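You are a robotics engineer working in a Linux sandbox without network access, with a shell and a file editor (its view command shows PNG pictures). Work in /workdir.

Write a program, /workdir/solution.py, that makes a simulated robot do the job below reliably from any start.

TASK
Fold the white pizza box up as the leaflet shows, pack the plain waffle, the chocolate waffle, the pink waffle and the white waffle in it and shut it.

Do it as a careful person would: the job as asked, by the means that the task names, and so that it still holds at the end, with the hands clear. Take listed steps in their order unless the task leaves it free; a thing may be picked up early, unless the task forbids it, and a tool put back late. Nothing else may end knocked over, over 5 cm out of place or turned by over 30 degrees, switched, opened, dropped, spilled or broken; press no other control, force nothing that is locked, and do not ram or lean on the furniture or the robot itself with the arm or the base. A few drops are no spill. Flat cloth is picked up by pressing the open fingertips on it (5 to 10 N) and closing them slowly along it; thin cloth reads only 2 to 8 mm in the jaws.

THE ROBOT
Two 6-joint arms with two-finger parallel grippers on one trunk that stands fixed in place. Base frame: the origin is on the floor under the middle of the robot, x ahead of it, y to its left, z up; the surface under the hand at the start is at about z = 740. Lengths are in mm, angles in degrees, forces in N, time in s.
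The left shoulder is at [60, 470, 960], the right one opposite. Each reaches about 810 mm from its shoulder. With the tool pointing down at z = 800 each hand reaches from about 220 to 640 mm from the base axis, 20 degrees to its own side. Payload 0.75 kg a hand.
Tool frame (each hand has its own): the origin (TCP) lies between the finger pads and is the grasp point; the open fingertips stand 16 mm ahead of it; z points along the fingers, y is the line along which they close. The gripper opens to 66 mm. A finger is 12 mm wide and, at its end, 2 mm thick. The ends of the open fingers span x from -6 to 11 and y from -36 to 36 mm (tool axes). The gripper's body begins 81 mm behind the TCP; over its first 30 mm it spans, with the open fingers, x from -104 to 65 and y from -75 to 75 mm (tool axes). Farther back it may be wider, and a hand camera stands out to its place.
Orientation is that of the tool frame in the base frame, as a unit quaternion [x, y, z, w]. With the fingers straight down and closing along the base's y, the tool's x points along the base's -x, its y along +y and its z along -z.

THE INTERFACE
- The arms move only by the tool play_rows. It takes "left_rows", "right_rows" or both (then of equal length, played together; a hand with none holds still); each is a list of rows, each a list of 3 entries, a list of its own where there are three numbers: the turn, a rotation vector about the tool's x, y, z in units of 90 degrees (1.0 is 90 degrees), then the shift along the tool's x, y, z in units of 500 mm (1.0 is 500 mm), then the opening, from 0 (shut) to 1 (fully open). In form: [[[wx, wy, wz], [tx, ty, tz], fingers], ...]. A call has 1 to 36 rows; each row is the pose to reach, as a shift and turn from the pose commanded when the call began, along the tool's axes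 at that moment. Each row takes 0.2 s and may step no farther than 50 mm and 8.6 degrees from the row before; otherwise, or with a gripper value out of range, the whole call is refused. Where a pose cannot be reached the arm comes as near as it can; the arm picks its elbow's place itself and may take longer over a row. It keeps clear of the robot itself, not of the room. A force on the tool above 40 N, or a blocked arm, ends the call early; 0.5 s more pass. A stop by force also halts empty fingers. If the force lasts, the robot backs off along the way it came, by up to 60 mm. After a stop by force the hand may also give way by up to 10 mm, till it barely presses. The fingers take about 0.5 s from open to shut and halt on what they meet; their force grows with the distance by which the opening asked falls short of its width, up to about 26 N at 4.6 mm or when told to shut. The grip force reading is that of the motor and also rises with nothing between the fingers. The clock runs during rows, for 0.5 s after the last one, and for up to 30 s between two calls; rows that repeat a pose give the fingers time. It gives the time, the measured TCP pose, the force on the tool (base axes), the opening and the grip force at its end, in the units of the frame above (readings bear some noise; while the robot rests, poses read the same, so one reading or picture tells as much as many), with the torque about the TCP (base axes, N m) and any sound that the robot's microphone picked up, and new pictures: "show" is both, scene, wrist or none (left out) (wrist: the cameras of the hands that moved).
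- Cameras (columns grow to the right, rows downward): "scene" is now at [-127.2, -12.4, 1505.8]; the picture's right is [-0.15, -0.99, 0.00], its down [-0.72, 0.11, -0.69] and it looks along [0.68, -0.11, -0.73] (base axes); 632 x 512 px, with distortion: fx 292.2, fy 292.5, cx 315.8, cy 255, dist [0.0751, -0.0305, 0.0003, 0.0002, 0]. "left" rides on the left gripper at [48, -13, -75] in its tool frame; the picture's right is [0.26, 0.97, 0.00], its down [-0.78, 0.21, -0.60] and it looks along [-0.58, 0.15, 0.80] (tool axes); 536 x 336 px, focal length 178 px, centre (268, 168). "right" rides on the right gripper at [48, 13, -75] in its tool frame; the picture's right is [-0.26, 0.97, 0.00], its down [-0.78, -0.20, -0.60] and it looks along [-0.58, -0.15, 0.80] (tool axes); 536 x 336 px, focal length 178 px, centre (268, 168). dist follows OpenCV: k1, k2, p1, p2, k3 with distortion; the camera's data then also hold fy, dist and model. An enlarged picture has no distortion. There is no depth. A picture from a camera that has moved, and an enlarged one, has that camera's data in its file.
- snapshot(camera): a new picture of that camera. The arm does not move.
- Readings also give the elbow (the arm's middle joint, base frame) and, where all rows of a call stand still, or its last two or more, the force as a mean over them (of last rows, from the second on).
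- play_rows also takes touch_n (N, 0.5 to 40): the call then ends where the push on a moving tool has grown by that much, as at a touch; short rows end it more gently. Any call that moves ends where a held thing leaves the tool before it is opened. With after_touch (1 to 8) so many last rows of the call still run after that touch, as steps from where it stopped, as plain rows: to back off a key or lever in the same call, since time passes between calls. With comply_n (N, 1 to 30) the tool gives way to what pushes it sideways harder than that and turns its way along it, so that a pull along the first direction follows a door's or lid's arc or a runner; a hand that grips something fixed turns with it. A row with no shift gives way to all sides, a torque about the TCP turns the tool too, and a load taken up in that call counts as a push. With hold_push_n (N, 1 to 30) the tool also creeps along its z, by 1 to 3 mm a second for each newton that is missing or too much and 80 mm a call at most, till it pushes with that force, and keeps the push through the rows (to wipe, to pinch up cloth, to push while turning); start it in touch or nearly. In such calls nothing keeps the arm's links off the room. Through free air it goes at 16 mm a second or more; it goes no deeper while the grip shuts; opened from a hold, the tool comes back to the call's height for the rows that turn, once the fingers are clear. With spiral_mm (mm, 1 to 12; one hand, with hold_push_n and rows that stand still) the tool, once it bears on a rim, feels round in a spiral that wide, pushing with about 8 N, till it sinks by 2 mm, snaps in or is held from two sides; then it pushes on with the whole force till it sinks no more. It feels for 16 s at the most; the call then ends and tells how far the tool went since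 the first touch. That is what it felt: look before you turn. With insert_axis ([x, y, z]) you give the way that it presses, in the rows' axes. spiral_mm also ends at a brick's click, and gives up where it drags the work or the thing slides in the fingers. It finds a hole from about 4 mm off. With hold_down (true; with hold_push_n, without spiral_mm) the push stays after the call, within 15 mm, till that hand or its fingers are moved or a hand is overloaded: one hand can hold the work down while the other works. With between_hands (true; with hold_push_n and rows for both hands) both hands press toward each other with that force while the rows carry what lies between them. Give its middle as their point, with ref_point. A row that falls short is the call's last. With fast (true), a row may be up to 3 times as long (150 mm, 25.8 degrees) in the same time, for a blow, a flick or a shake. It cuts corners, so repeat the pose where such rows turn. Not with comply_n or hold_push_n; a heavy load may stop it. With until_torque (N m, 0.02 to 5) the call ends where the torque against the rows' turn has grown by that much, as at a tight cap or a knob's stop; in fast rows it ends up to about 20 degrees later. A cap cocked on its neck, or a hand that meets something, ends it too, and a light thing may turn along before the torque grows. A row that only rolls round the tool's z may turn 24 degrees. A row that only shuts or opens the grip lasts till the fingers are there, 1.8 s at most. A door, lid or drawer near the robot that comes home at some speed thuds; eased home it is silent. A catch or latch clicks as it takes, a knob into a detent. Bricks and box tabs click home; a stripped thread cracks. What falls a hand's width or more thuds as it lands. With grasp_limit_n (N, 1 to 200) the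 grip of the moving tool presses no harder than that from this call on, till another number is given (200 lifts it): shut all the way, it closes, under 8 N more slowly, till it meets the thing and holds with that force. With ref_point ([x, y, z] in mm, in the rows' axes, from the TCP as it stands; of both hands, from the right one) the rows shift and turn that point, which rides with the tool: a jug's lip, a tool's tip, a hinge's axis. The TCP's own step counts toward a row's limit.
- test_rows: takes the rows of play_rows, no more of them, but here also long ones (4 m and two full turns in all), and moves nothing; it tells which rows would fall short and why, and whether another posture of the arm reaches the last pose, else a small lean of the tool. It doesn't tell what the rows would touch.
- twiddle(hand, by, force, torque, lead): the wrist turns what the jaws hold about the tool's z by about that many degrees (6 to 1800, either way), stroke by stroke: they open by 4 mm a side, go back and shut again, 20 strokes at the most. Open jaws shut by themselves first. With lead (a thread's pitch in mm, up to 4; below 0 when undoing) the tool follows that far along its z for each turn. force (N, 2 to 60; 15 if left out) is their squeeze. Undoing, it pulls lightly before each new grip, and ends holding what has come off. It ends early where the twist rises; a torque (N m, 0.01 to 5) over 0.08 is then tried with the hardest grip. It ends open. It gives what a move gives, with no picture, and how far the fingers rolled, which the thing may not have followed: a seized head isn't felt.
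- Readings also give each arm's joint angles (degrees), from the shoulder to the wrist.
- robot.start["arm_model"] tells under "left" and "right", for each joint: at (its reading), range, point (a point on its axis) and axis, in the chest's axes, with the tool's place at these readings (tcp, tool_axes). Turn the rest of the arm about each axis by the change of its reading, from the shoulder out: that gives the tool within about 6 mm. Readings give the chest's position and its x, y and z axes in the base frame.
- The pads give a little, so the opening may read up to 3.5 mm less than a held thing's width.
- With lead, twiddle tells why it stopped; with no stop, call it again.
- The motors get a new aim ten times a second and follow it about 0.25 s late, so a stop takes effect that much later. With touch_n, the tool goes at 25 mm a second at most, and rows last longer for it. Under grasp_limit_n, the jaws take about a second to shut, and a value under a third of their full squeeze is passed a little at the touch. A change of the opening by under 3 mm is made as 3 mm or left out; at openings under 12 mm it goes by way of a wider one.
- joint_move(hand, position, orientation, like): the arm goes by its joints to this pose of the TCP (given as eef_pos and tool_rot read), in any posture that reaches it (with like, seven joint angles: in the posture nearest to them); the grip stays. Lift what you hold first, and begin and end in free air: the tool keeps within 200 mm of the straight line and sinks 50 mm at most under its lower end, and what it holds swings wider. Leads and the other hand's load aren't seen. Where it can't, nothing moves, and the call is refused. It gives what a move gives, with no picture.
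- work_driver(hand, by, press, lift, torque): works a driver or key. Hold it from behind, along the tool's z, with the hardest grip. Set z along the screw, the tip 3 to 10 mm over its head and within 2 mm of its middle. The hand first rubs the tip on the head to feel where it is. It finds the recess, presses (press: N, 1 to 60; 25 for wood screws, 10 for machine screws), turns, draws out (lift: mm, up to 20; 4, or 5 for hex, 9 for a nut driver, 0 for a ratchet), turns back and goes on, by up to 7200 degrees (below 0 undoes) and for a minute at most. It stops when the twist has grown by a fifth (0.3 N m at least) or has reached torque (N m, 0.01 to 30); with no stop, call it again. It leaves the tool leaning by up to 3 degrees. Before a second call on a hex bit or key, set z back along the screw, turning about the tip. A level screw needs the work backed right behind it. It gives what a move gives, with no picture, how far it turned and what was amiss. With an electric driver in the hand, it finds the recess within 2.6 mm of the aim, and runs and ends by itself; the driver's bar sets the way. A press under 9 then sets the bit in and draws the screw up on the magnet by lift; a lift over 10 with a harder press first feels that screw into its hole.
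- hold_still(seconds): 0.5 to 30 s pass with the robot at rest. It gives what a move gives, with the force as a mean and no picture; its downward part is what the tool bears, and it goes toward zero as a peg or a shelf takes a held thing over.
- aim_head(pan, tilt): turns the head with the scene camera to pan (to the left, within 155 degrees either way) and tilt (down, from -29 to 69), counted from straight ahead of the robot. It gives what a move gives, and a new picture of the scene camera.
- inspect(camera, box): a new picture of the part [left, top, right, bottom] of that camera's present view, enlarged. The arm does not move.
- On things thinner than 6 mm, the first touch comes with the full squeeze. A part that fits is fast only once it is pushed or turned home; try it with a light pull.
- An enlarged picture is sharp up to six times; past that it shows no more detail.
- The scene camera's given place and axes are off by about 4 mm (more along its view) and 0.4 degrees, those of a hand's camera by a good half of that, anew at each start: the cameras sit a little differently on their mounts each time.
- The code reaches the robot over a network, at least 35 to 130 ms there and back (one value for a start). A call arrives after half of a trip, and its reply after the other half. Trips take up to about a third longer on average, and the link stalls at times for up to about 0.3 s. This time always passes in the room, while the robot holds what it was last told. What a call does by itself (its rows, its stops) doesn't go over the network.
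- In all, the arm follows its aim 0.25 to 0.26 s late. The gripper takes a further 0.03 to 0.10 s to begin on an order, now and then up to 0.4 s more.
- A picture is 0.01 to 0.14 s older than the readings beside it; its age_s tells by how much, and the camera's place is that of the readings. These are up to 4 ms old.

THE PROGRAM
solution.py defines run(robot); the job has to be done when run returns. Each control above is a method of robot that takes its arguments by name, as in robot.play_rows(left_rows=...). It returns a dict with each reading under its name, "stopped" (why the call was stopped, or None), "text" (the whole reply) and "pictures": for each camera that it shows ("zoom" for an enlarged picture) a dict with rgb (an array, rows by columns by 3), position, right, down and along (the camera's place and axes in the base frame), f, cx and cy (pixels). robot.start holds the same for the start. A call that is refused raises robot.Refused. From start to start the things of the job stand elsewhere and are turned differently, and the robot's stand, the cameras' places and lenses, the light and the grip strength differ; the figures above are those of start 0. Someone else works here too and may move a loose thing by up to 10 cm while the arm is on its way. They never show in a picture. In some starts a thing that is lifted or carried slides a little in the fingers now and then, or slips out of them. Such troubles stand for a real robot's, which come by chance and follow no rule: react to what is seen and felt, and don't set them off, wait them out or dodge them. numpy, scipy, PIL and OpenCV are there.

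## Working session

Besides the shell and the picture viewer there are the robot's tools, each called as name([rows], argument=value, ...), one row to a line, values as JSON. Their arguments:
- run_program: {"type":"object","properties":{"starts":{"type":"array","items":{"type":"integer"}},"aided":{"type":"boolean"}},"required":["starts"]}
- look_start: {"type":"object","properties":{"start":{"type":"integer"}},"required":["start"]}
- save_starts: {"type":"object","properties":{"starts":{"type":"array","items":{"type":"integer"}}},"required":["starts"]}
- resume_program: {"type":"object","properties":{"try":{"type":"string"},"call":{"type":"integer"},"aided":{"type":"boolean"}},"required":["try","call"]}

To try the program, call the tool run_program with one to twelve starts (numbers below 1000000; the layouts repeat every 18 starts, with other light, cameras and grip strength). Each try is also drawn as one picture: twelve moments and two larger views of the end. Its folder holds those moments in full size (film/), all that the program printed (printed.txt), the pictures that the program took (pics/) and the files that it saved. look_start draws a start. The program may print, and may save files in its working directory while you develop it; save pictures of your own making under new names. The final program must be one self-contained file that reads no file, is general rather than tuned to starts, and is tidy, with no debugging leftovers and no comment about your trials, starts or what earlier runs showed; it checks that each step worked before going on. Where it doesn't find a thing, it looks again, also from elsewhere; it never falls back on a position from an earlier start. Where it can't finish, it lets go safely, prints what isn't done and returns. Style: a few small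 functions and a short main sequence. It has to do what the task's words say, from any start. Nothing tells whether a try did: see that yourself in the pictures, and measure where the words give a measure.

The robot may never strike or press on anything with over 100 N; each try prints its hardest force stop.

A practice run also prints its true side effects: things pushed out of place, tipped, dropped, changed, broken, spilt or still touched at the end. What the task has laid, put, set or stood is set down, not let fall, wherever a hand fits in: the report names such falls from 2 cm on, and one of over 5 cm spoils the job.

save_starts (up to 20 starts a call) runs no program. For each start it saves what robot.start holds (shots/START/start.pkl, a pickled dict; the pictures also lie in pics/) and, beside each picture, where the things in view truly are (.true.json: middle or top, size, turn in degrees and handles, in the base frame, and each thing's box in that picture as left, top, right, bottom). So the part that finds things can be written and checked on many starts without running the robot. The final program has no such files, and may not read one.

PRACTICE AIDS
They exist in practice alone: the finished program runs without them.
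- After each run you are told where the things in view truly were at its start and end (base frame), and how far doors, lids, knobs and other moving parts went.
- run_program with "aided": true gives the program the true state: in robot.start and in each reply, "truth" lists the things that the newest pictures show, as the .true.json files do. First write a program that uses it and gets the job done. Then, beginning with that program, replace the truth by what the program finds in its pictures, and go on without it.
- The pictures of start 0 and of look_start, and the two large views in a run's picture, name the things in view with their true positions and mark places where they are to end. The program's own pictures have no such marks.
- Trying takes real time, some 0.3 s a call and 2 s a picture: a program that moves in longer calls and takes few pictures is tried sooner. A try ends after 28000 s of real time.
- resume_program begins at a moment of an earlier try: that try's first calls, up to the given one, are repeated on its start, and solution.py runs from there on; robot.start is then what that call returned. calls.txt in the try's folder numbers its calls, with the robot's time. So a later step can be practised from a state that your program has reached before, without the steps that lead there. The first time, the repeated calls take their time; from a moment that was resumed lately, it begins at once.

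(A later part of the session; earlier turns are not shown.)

```bash
cd /workdir && python3 roll_an.py 1 068_start39 | tail -n 22 | awk 'NR%3==0 || NR>18' | cut -c1-100; grep -E "^      #(46[5-9]|47[0-6]) " runs/068_start39/trace.txt | cut -c7-140
```

```text
447 cli w8 in(-69,20) out(-77,20) F(-0,2) o[ 83.5 -73.8  56.9] F1
450 cli w8 in(-69,19) out(-78,19) F(1,0) o[ 83.6 -73.5  55.6] F26
453 cli w12 in(-68,19) out(-80,19) F(-0,0) o[ 83.5 -73.3  55.4] F25
456 cli w8 in(-70,22) out(-79,22) F(-2,2) o[ 81.4 -75.8  60.6] F2
459 cli w8 in(-72,21) out(-80,21) F(-1,0) o[ 81.2 -79.   55.9] F16
462 cli w8 in(-70,21) out(-79,21) F(-1,2) o[ 80.8 -78.1  55.4] F24
463 cli w12 in(-68,21) out(-80,21) F(-1,1) o[ 80.8 -78.1  55.4] F25
464 cli w8 in(-69,21) out(-78,21) F(-0,1) o[ 80.8 -78.1  55.4] F24
465 cli w8 in(-69,21) out(-77,21) F(-1,4) o[ 80.9 -76.5  55.8] F-9
--
#465 839s play_ click_tabs<act R tip[330.9 201.4 795.8] F[ 5. 11. -9.] w0.0 
#466 841s play_ rise<click_tabs R tip[327.8 194.6 796. ] F[ 0.  1. -0.] w0.0 
#467 842s play_ let_go<let_go L tip[433.3 205.3 761.5] F[-0. -0. -1.] w8.4 
#468 843s play_ let_go<let_go L tip[433.4 204.9 761.5] F[-2.  0.  0.] w22.4 
#469 844s play_ let_go<let_go L tip[433.5 205.2 761.5] F[ 1. -1. -0.] w65.8 
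#470 845s play_ let_go<let_go L tip[432.8 206.2 789.7] F[ 0. -0. -4.] w65.8 
#471 848s play_ rise<let_go L tip[402.  243.1 894.5] F[ 6. -3. -1.] w65.8 
#472 849s play_ let_go<let_go R tip[327.9 194.6 795.9] F[-1. -0.  1.] w0.0 
#473 850s play_ let_go<let_go R tip[317.8 175.  813.9] F[ 5. 11. -2.] w0.0 
#474 853s play_ rise<let_go R tip[304.1 130.3 922.1] F[ 3. 10. -0.] w0.0 
#475 854s joint park<let_go L tip[293.  398.3 995.9] F[ 4. -0.  1.] w65.8 
#476 856s joint park<let_go R tip[ 293.6 -398.9  996.6] F[3. 1. 1.] w0.0 
```

```bash
cd /workdir && wc -l src/*.py && ls
```

```text
   85 src/01_geometry.py
   66 src/02_cameras.py
   65 src/03_blank.py
  252 src/04_arms.py
  222 src/05_box.py
  121 src/06_measuring.py
   90 src/07_planning.py
  150 src/08_moves.py
  226 src/09_folding.py
   90 src/10_lid.py
  149 src/11_waffles.py
   50 src/12_main.py
 1566 total
__pycache__
build.sh
cal1.py
cal2.py
calfit.py
dev
dry.py
dry2.py
ed.py
ff.py
idfit.py
kfit.py
lay.py
lib.py
lookpic.py
looks.py
mk.sh
mont.py
ov.py
p1.py
p2.py
p3.py
p4.py
p5.py
pics
pin_an.py
pnp.py
q.py
rect.py
roll_an.py
runs
shots
solution.py
src
src_054
src_055
src_057
src_059
src_068
st.py
start0
t1.py
tr.sh
wz.py
```

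```bash
cd /workdir && cat src/01*.py src/02*.py src/03*.py src/04*.py
```

```text
"""Folds the pizza box as its leaflet shows, packs the four waffles and shuts the lid.

Lengths are in mm, angles in degrees, forces in N. The box frame has its origin on the table under the
middle of the box's floor, x across the box and y from the front wall toward the lid.
"""
import copy
from collections import namedtuple
from contextlib import suppress
from itertools import cycle, product

import cv2
import numpy as np
from scipy.ndimage import gaussian_filter, map_coordinates
from scipy.optimize import least_squares
from scipy.spatial.transform import Rotation

TABLE = 740.0
CARD = 3.0
PLATFORM = np.array([180.0, 833.0])    # the front and the top of the robot's own body
X, Y, UP = np.eye(3)


class Trouble(Exception):
    """A step that could not be finished."""


class Slip(Trouble):
    """What lay between the fingers has left them."""


# ---------------------------------------------------------------- geometry

def vec(*values):
    return np.array(values, float)


def unit(v):
    return np.asarray(v, float) / np.linalg.norm(v, axis=-1, keepdims=True)


def capped(v, most):
    return v * min(1, most / (np.linalg.norm(v) + 1e-9))


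def spin(degrees):
    return Rotation.from_rotvec(degrees, degrees=True).as_matrix()


def spin_of(R):
    return Rotation.from_matrix(R).as_rotvec(degrees=True)


def turn(axis, degrees):
    (x, y, z), c, s = axis, np.cos(np.radians(degrees)), np.sin(np.radians(degrees))
    return c * np.eye(3) + s * np.array([[0, -z, y], [z, 0, -x], [-y, x, 0]]) + (1 - c) * np.outer(axis, axis)


def wrap(degrees):
    return (degrees + 180) % 360 - 180


def polar(degrees):
    return np.cos(np.radians(degrees)), np.sin(np.radians(degrees))


def bearing(v):
    return np.degrees(np.arctan2(v[1], v[0]))


def attitude(along, closing):
    """The tool orientation whose fingers point `along` and close as nearly as may be along `closing`."""
    z = unit(along)
    y = unit(closing - np.dot(closing, z) * z)
    return np.column_stack([np.cross(y, z), y, z])


def leaning(toward, lean, roll=0):
    """Fingers leaning from straight down toward a bearing, closing across it but for the roll."""
    return turn(UP, toward) @ turn(Y, 180 - lean) @ turn(UP, roll)


def course_of(table):
    """A table whose first column counts steps, filled in step by step."""
    table = np.array(table, float)
    return np.column_stack([np.interp(np.arange(table[-1, 0] + 1), table[:, 0], part) for part in table.T[1:]])
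# ---------------------------------------------------------------- cameras

class View:
    """A picture with its camera."""

    def __init__(self, picture):
        self.rgb = picture["rgb"]
        self.place = vec(*picture["position"])
        self.axes = np.column_stack([picture[k] for k in ("right", "down", "along")])
        self.focal = vec(picture["f"], picture.get("fy", picture["f"]))
        self.centre = vec(picture["cx"], picture["cy"])
        self.bend = (0, 0) if picture.get("dist") is None else picture["dist"][:2]
        self.size = vec(*self.rgb.shape[1::-1])
        self.light = gaussian_filter(np.log(self.rgb[..., 2] + 15.0), 0.7)
        self.paleness = self.light - 0.6 * gaussian_filter(np.log(self.rgb[..., 0] + 15.0), 0.7)

    def seen_from(self, place, axes):
        other = copy.copy(self)
        other.place, other.axes = place, axes
        return other

    def nudged(self, by):
        return self.seen_from(self.place + by[:3], spin(by[3:]) @ self.axes)

    def pixel(self, points):
        d = (points - self.place) @ self.axes
        xy = d[..., :2] / np.maximum(d[..., 2:], 1)
        r2 = (xy ** 2).sum(-1, keepdims=True)
        return xy * (1 + self.bend[0] * r2 + self.bend[1] * r2 ** 2) * self.focal + self.centre

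    def shows(self, pixels, margin=3):
        return ((pixels > margin) & (pixels < self.size - 1 - margin)).all(-1)

    def from_above(self, xs, ys, z):
        """The picture laid out on the level plane at height z, rows along xs and columns along ys."""
        grid = np.stack(np.broadcast_arrays(xs[:, None], ys[None], z), -1)
        return cv2.remap(self.rgb, self.pixel(grid).astype(np.float32), None, cv2.INTER_LINEAR)

    def normals(self, points, along, outward):
        """Where points of edges lie in the picture, and the way across each edge there."""
        at = self.pixel(points)
        tangent = unit(self.pixel(points + 0.5 * along) - at + 1e-9)
        across = tangent[:, ::-1] * [1, -1]
        side = np.sign(((self.pixel(points + 0.5 * outward) - at) * across).sum(1, keepdims=True))
        return at, across * side

    def edges(self, at, across, reach, image=None):
        """The nearby places where the picture falls from light to dark, and which of them were found."""
        steps = np.linspace(-reach, reach, 33)
        line = at[:, None] + across[:, None] * steps[:, None]
        image = self.light if image is None else image
        drop = sample(image, line - 0.8 * across[:, None]) - sample(image, line + 0.8 * across[:, None])
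        lit = np.exp(sample(self.light, line - 2 * across[:, None]))
        best = (drop * lit ** 1.5).argmax(1)
        each = np.arange(len(at))
        return line[each, best], (drop[each, best] > 0.04) & (best > 0) & (best < 32) & self.shows(at)


def sample(image, pixels):
    return map_coordinates(image, [pixels[..., 1], pixels[..., 0]], order=1, mode="nearest")


def misses(view, points, found, across):
    return ((view.pixel(points) - found) * across).sum(1)


# ---------------------------------------------------------------- the flat blank

HALF_OUTLINE = [(42, -183.5), (44, -186.7), (74, -186.7), (76, -183.5), (101.5, -183.5), (104, -135.5), (104, -129),
                (108, -129), (110, -135.4), (145, -135.4), (155, -115.4), (155, -75.7), (157, -75.7), (157, 75.7),
                (155, 75.7), (155, 113), (145, 133), (110, 133), (102.4, 136), (110, 137), (120, 143), (132, 158),
                (144.5, 182), (144.5, 254), (102.4, 270), (102.4, 277.2), (97.5, 277.2), (86, 317.8)]
OUTLINE = np.array(HALF_OUTLINE + [(-x, y) for x, y in HALF_OUTLINE[::-1]])
SLOTS = [np.array([(a, -74.7), (a, -70), (b, -70), (b, -74.7)]) for a, b in ((41, 77), (-77, -41))]


def rim(polygon, step=5.0):
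    """Points along a polygon's longer edges, with the directions along the edge and out of the polygon."""
    points, along = [], []
    for a, b in zip(polygon, np.roll(polygon, -1, 0)):
        length = np.linalg.norm(b - a)
        for t in np.arange(2.5, length - 2.4, step) if length > 4.5 else ():
            points.append((*(a + (b - a) * t / length), CARD))
            along.append((*(b - a) / length, 0))
    return np.array(points), np.array(along), np.cross(along, UP)


BLANK_RIM = [np.concatenate(part) for part in zip(rim(OUTLINE), *(rim(slot, 3) for slot in SLOTS))]


def placed(pose, points):
    """Box-frame points in the base frame, for a pose (x, y, yaw) of the box."""
    return np.asarray(points, float) @ turn(UP, pose[2]).T + vec(pose[0], pose[1], TABLE)


def rim_at(pose):
    R = turn(UP, pose[2]).T
    return placed(pose, BLANK_RIM[0]), BLANK_RIM[1] @ R, BLANK_RIM[2] @ R


def rough_blank(view):
    """The pose at which the blank's outline best matches a pale patch on the table."""
    cell = 3.0
    xs, ys = np.arange(-130, 1000, cell), np.arange(-560, 720, cell)
    blue = view.from_above(xs, ys, TABLE + CARD)[..., 2].astype(np.float32)
    middle = blue[(xs > 260) & (xs < 580)][:, (ys > -200) & (ys < 380)]
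    card = np.percentile(middle, 85)
    paleness = np.clip((blue / card - 0.72) / 0.2, 0, 1).astype(np.float32)
    best = (-1, None)
    for yaw in range(0, 360, 3):
        shape = np.zeros((240, 240), np.uint8)
        corners = OUTLINE @ turn(UP, yaw)[:2, :2].T / cell + 120
        cv2.fillPoly(shape, [np.round(corners[:, ::-1] * 16).astype(np.int32)], 1, shift=4)
        inside = (shape - cv2.erode(shape, np.ones((9, 9)))).astype(np.float32)
        outside = (cv2.dilate(shape, np.ones((9, 9))) - shape).astype(np.float32)
        score = cv2.matchTemplate(paleness, inside / inside.sum() - outside / outside.sum(), cv2.TM_CCORR)
        row, column = np.unravel_index(score.argmax(), score.shape)
        if score.max() > best[0]:
            best = (score.max(), vec(xs[row + 120], ys[column + 120], yaw))
    return best[1]


def fit_rim(view, pose, reaches):
    """The pose that lays the blank's outline on the picture's edges."""
    for reach in reaches:
        at, across = view.normals(*rim_at(pose))
        found, ok = view.edges(at, across, reach)
        if ok.any():
            pose = least_squares(lambda p: misses(view, placed(p, BLANK_RIM[0][ok]), found[ok], across[ok]), pose,
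                                 loss="cauchy", f_scale=max(0.5, reach / 5)).x
    return pose


# ---------------------------------------------------------------- the arms

FLANGE = np.array([[0, 0, 1.0], [0, 1, 0], [-1, 0, 0]])
STIFFNESS = vec(2.0, 5.5, 4.0, 0.7, 2.7, 0.5) * 1000 * np.radians(1)    # of the joints, N mm per square degree
OPEN = 66.0
FREE = np.zeros(3)


def fingertip(finger=0, width=0.0):
    """The middle of a finger's end in the tool frame; finger is -1 or 1, or 0 for both when shut."""
    return vec(2.5, finger * width / 2, 14.8)


def droop(R):
    """How far the lowest corner of a finger's end lies under that end's middle."""
    return 5 * abs(R[2, 0]) + 1.2 * abs(R[2, 1])


def strides(a, b):
    """How many rows it takes from one pose to another."""
    return int(max(np.linalg.norm(b[0] - a[0]) / 45, np.linalg.norm(spin_of(a[1].T @ b[1])) / 8)) + 1


def between(a, b, t):
    return a[0] + t * (b[0] - a[0]), a[1] @ spin(t * spin_of(a[1].T @ b[1])), b[2]


class Arm:
    """One arm. Its motors' joint angles give the true pose once `error` is known."""

    def __init__(self, name, start):
        self.name = name
        self.side = 1 if name == "right" else -1
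        self.shoulder = vec(60, -470 * self.side, 960)
        self.error = np.zeros(18)    # joint offsets; shift and tilt of the shoulder; shift and turn of the camera
        self.caution = 0    # further room to leave to the robot's body
        self.read(start)
        self.told = self.motor_pose(self.q)
        self.aim = (*self.pose(), self.width, FREE)
        camera, (p, R) = View(start["pictures"][name]), self.told
        self.mount = R.T @ (camera.place - p), R.T @ camera.axes

    def read(self, reply):
        get = lambda key: reply[f"{self.name}_{key}"]
        angles = np.delete(get("joint angles"), 2)
        q = self.motor_joints(vec(*get("eef_pos")), Rotation.from_quat(get("tool_rot")).as_matrix(), angles)
        self.q = angles if q is None else q
        self.force, self.width = vec(*get("ft_force")), min(max(get("gripper_width"), 0), OPEN)

    def motor_pose(self, q):
        upper = turn(UP, self.side * q[0]) @ turn(Y, q[1])
        fore = upper @ turn(Y, q[2] - 90)
        R = fore @ turn(X, self.side * q[3]) @ turn(Y, q[4]) @ turn(X, self.side * q[5]) @ FLANGE
        return self.shoulder + upper @ vec(60, 0, 300) + 300 * fore[:, 0] + 200 * R[:, 2], R

    def motor_joints(self, p, R, like):
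        wrist = p - 200 * R[:, 2] - self.shoulder
        span, upper, fore = np.linalg.norm(wrist), np.hypot(60, 300), 300
        if span > upper + fore - 1:
            return None
        rise = bearing((np.hypot(*wrist[:2]), wrist[2]))
        corner = lambda a, b: np.degrees(np.arccos((a * a + span * span - b * b) / (2 * a * span)))
        lift, pitch = bearing((60, 300)) - rise - corner(upper, fore), corner(fore, upper) - rise
        M = (turn(UP, bearing(wrist)) @ turn(Y, pitch)).T @ R @ FLANGE.T
        bend = np.degrees(np.arccos(np.clip(M[0, 0], -1, 1)))
        twist, roll = self.side * bearing((-M[2, 0], M[1, 0])), self.side * bearing((M[0, 2], M[0, 1]))
        arm = self.side * bearing(wrist), lift, pitch + 90 - lift
        both = vec(*arm, twist, bend, roll), vec(*arm, wrap(twist + 180), -bend, wrap(roll + 180))
        return min(both, key=lambda q: np.abs(q - like)[3:5].sum())

    def pose(self, q=None, error=None):
        """The true pose of the tool at these motor angles."""
        e = self.error if error is None else error
        p, R = self.motor_pose((self.q if q is None else q) + e[:6])
        tilt = spin(e[9:12])
        return self.shoulder + e[6:9] + tilt @ (p - self.shoulder), tilt @ R

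    def joints(self, p, R, like=vec(0, 0, 90, 0, 60, 0)):
        """The motor angles for a true pose, or None where the arm cannot take it."""
        back = spin(self.error[9:12]).T
        q = self.motor_joints(self.shoulder + back @ (p - self.shoulder - self.error[6:9]), back @ R, like)
        if q is None or q[1] > 68 or q[2] < 20 or q[4] > 122 or np.abs(q[[3, 5]]).max() > 168:
            return None
        return q - self.error[:6]

    def camera(self, view, q=None, error=None):
        """A picture of the hand's camera, seen from where that camera truly is."""
        e = self.error if error is None else error
        p, R = self.pose(q, e)
        return view.seen_from(p + R @ (self.mount[0] + e[12:15]), R @ self.mount[1] @ spin(e[15:]))

    def yielding(self, q):
        """How far each joint sags under the arm's weight, and the play that its friction leaves."""
        fore = turn(Y, q[1] + q[2] - 90)
        hand = 1.025 * (fore @ turn(X, q[3]) @ turn(Y, q[4]))[0, 0]
        elbow = 4.25 * fore[0, 0] + hand
        shoulder = elbow + 7.0 * np.sin(np.radians(q[1] + 11.3))
        return (vec(0, 0.125 * shoulder + 0.042, 0.251 * elbow - 0.572, 0, 0.11 * hand, 0),
                vec(0.122, 0.261 + 0.066 * shoulder, 0.729 - 0.082 * elbow, 0.17, 0.19, 0.156))

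    def levers(self, q):
        """How far the fingertips go for a degree of each joint."""
        tips = np.array([p + R @ fingertip() for p, R in map(self.motor_pose, q + np.eye(7, 6) * 0.1)])
        return (tips[:6] - tips[6]) / 0.1

    def bracing(self, q, push):
        """How far beyond these angles the joints have to be asked for the fingertips to give this push."""
        return self.levers(q) @ push / STIFFNESS if push.any() else 0

    def above(self, p, R, height, inward):
        """A place that high over p and at least that far toward the shoulder, where the hand can be turned so."""
        for back in range(inward, 200, 10):
            place = p + height * UP + back * unit((self.shoulder - p) * (0.6, 1, 0))
            q = self.joints(place, R)
            if q is not None and q[2] > 30:
                return place
        raise Trouble(f"the {self.name} arm cannot reach over {p.round()}")

    def tip(self):
        p, R = self.pose()
        return p + R @ fingertip()

    def lag(self):
        return self.aim[0] + self.aim[1] @ fingertip() - self.tip()

    def lacking(self):
        """The further push that would make up for the fingertips' lag."""
        levers = self.levers(self.q)
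        return np.linalg.solve(levers.T @ (levers / STIFFNESS[:, None]), self.lag())

    def orders(self, steps):
        """The poses to ask of the motors for these true poses: each beyond the joints' sag and play."""
        q = self.q
        sag, play = self.yielding(q)
        asked = self.motor_joints(*self.told, q)
        lead = np.clip((asked + sag - q) / play, -1, 1) if asked is not None else 0
        orders = []
        for p, R, width, push in steps:
            before, q = q, self.joints(p, R, q)
            if q is None:
                raise Trouble(f"the {self.name} arm cannot reach {p.round()}")
            sag, play = self.yielding(q)
            q = q + self.bracing(q, push)
            lead = np.clip(lead + (q - before) / 0.12, -1, 1)
            relief = np.interp(-push[2], (8, 20), (1, 0.5))    # pushing down takes the weight off the gears
            orders.append((*self.motor_pose(q - sag + relief * lead * play), width))
        return orders

    def rows(self, orders):
        p0, R0 = self.told
        return [[(spin_of(R0.T @ R) / 90).tolist(), (R0.T @ (p - p0) / 500).tolist(), width / OPEN] for p, R, width in orders]

    def steps(self, *waypoints, pace=25):
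        """Waypoints (place, orientation, opening, push; None keeps it) cut into steps of `pace` mm at the most."""
        steps, last = [], self.aim
        for waypoint in waypoints:
            goal = [old if new is None else new for old, new in zip(last, (*waypoint, None, None, None, None))]
            swing = spin_of(last[1].T @ goal[1])
            count = int(max(np.linalg.norm(goal[0] - last[0]) / pace, np.linalg.norm(swing) / min(5, pace),
                            np.linalg.norm(goal[3] - last[3]) / 8) + 0.999)
            width = last[2] if last[2] > 0 else min(self.width, goal[2])
            for t in np.arange(1, max(count, 1) + 1) / max(count, 1):
                steps.append((last[0] + t * (goal[0] - last[0]), last[1] @ spin(t * swing),
                              float(width + t * (goal[2] - width)), last[3] + t * (goal[3] - last[3])))
            last = goal
        return steps


class Rig:
    """The robot with its two arms and its head."""

    def __init__(self, robot):
        self.robot = robot
        self.arms = self.left, self.right = Arm("left", robot.start), Arm("right", robot.start)
        self.scene = View(robot.start["pictures"]["scene"])
        self.head_error = np.zeros((2, 3))    # shift and turn of the scene camera, in its own axes
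        self.white = np.ones(3)    # the colour of the card in this light
        self.clear = -np.inf    # the y from which the table is free of waffles
        self.ceiling = TABLE    # the height from which hands pass over the card
        self.clicks = 0

    def other(self, arm):
        return self.left if arm is self.right else self.right

    def call(self, control, **arguments):
        try:
            reply = getattr(self.robot, control)(**arguments)
        except self.robot.Refused as refusal:
            raise Trouble(str(refusal)) from None
        for arm in self.arms if "left_eef_pos" in reply else ():
            arm.read(reply)
        self.clicks += reply.get("heard", "").count("click")
        return reply

    def check(self, reply):
        """After a stop the motors hold the arms where they are."""
        if reply["stopped"] or "out of reach" in reply["text"]:
            for arm in self.arms:
                arm.told, arm.aim = arm.motor_pose(arm.q - arm.yielding(arm.q)[0]), (*arm.pose(), arm.aim[2], FREE)
                arm.caution = min(arm.caution + 4 * ("robot's body" in reply["text"]), 12)
            reason = reply["stopped"] or "a pose is out of reach"
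            raise (Slip if "left the tool" in reason else Trouble)(reason)

    def jump(self, arm, p, R):
        """Goes through free air by the joints."""
        q = arm.joints(p, R)
        if q is None:
            raise Trouble(f"the {arm.name} arm cannot reach {p.round()}")
        told = arm.motor_pose(q - arm.yielding(q)[0])
        reply = self.call("joint_move", hand=arm.name, position=told[0].tolist(),
                          orientation=Rotation.from_matrix(told[1]).as_quat().tolist(), like=np.insert(q, 2, 0).tolist())
        arm.told, arm.aim = told, (p, R, arm.aim[2], FREE)
        self.check(reply)

    def play(self, paths, **options):
        """Plays the steps of one arm or both."""
        length = max(map(len, paths.values()))
        paths = {arm: (path + path[-1:] * length)[:length] for arm, path in paths.items()}
        orders = {arm: [(*arm.told, 0)] + arm.orders(path) for arm, path in paths.items()}
        cuts = [max(strides(*each[k:k + 2]) for each in orders.values()) for k in range(length)]
        ticks = [(k, (n + 1) / count) for k, count in enumerate(cuts) for n in range(count)]
        for first in range(0, len(ticks), 36):
            part = ticks[first:first + 36]
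            asked = {arm: [between(*each[k:k + 2], t) for k, t in part] for arm, each in orders.items()}
            reply = self.call("play_rows", **{arm.name + "_rows": arm.rows(each) for arm, each in asked.items()}, **options)
            for arm, path in paths.items():
                arm.told, arm.aim = asked[arm][-1][:2], path[part[-1][0]]
            self.check(reply)

    def move(self, arm, *waypoints, pace=25, **options):
        self.play({arm: arm.steps(*waypoints, pace=pace)}, **options)

    def grip(self, arm, width, force=200):
        """Moves the fingers alone."""
        reply = self.call("play_rows", **{arm.name + "_rows": [[[0, 0, 0], [0, 0, 0], width / OPEN]] * 2}, grasp_limit_n=force)
        arm.aim = (*arm.aim[:2], width, arm.aim[3])
        self.check(reply)

    def glance(self, arm):
        return arm.camera(View(self.call("snapshot", camera=arm.name)["pictures"][arm.name]))

    def face(self, pan, tilt):
        self.scene = View(self.call("aim_head", pan=pan, tilt=tilt)["pictures"]["scene"])

    def zoom(self, points, margin=8):
        """An enlarged scene picture that holds these points."""
        pixels = self.scene.pixel(np.asarray(points))
        box = np.r_[np.maximum(pixels.min(0) - margin, 0), np.minimum(pixels.max(0) + margin, self.scene.size)]
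        view = View(self.call("inspect", camera="scene", box=[int(v) for v in box])["pictures"]["zoom"])
        return view.nudged((self.head_error @ self.scene.axes.T).ravel())
```

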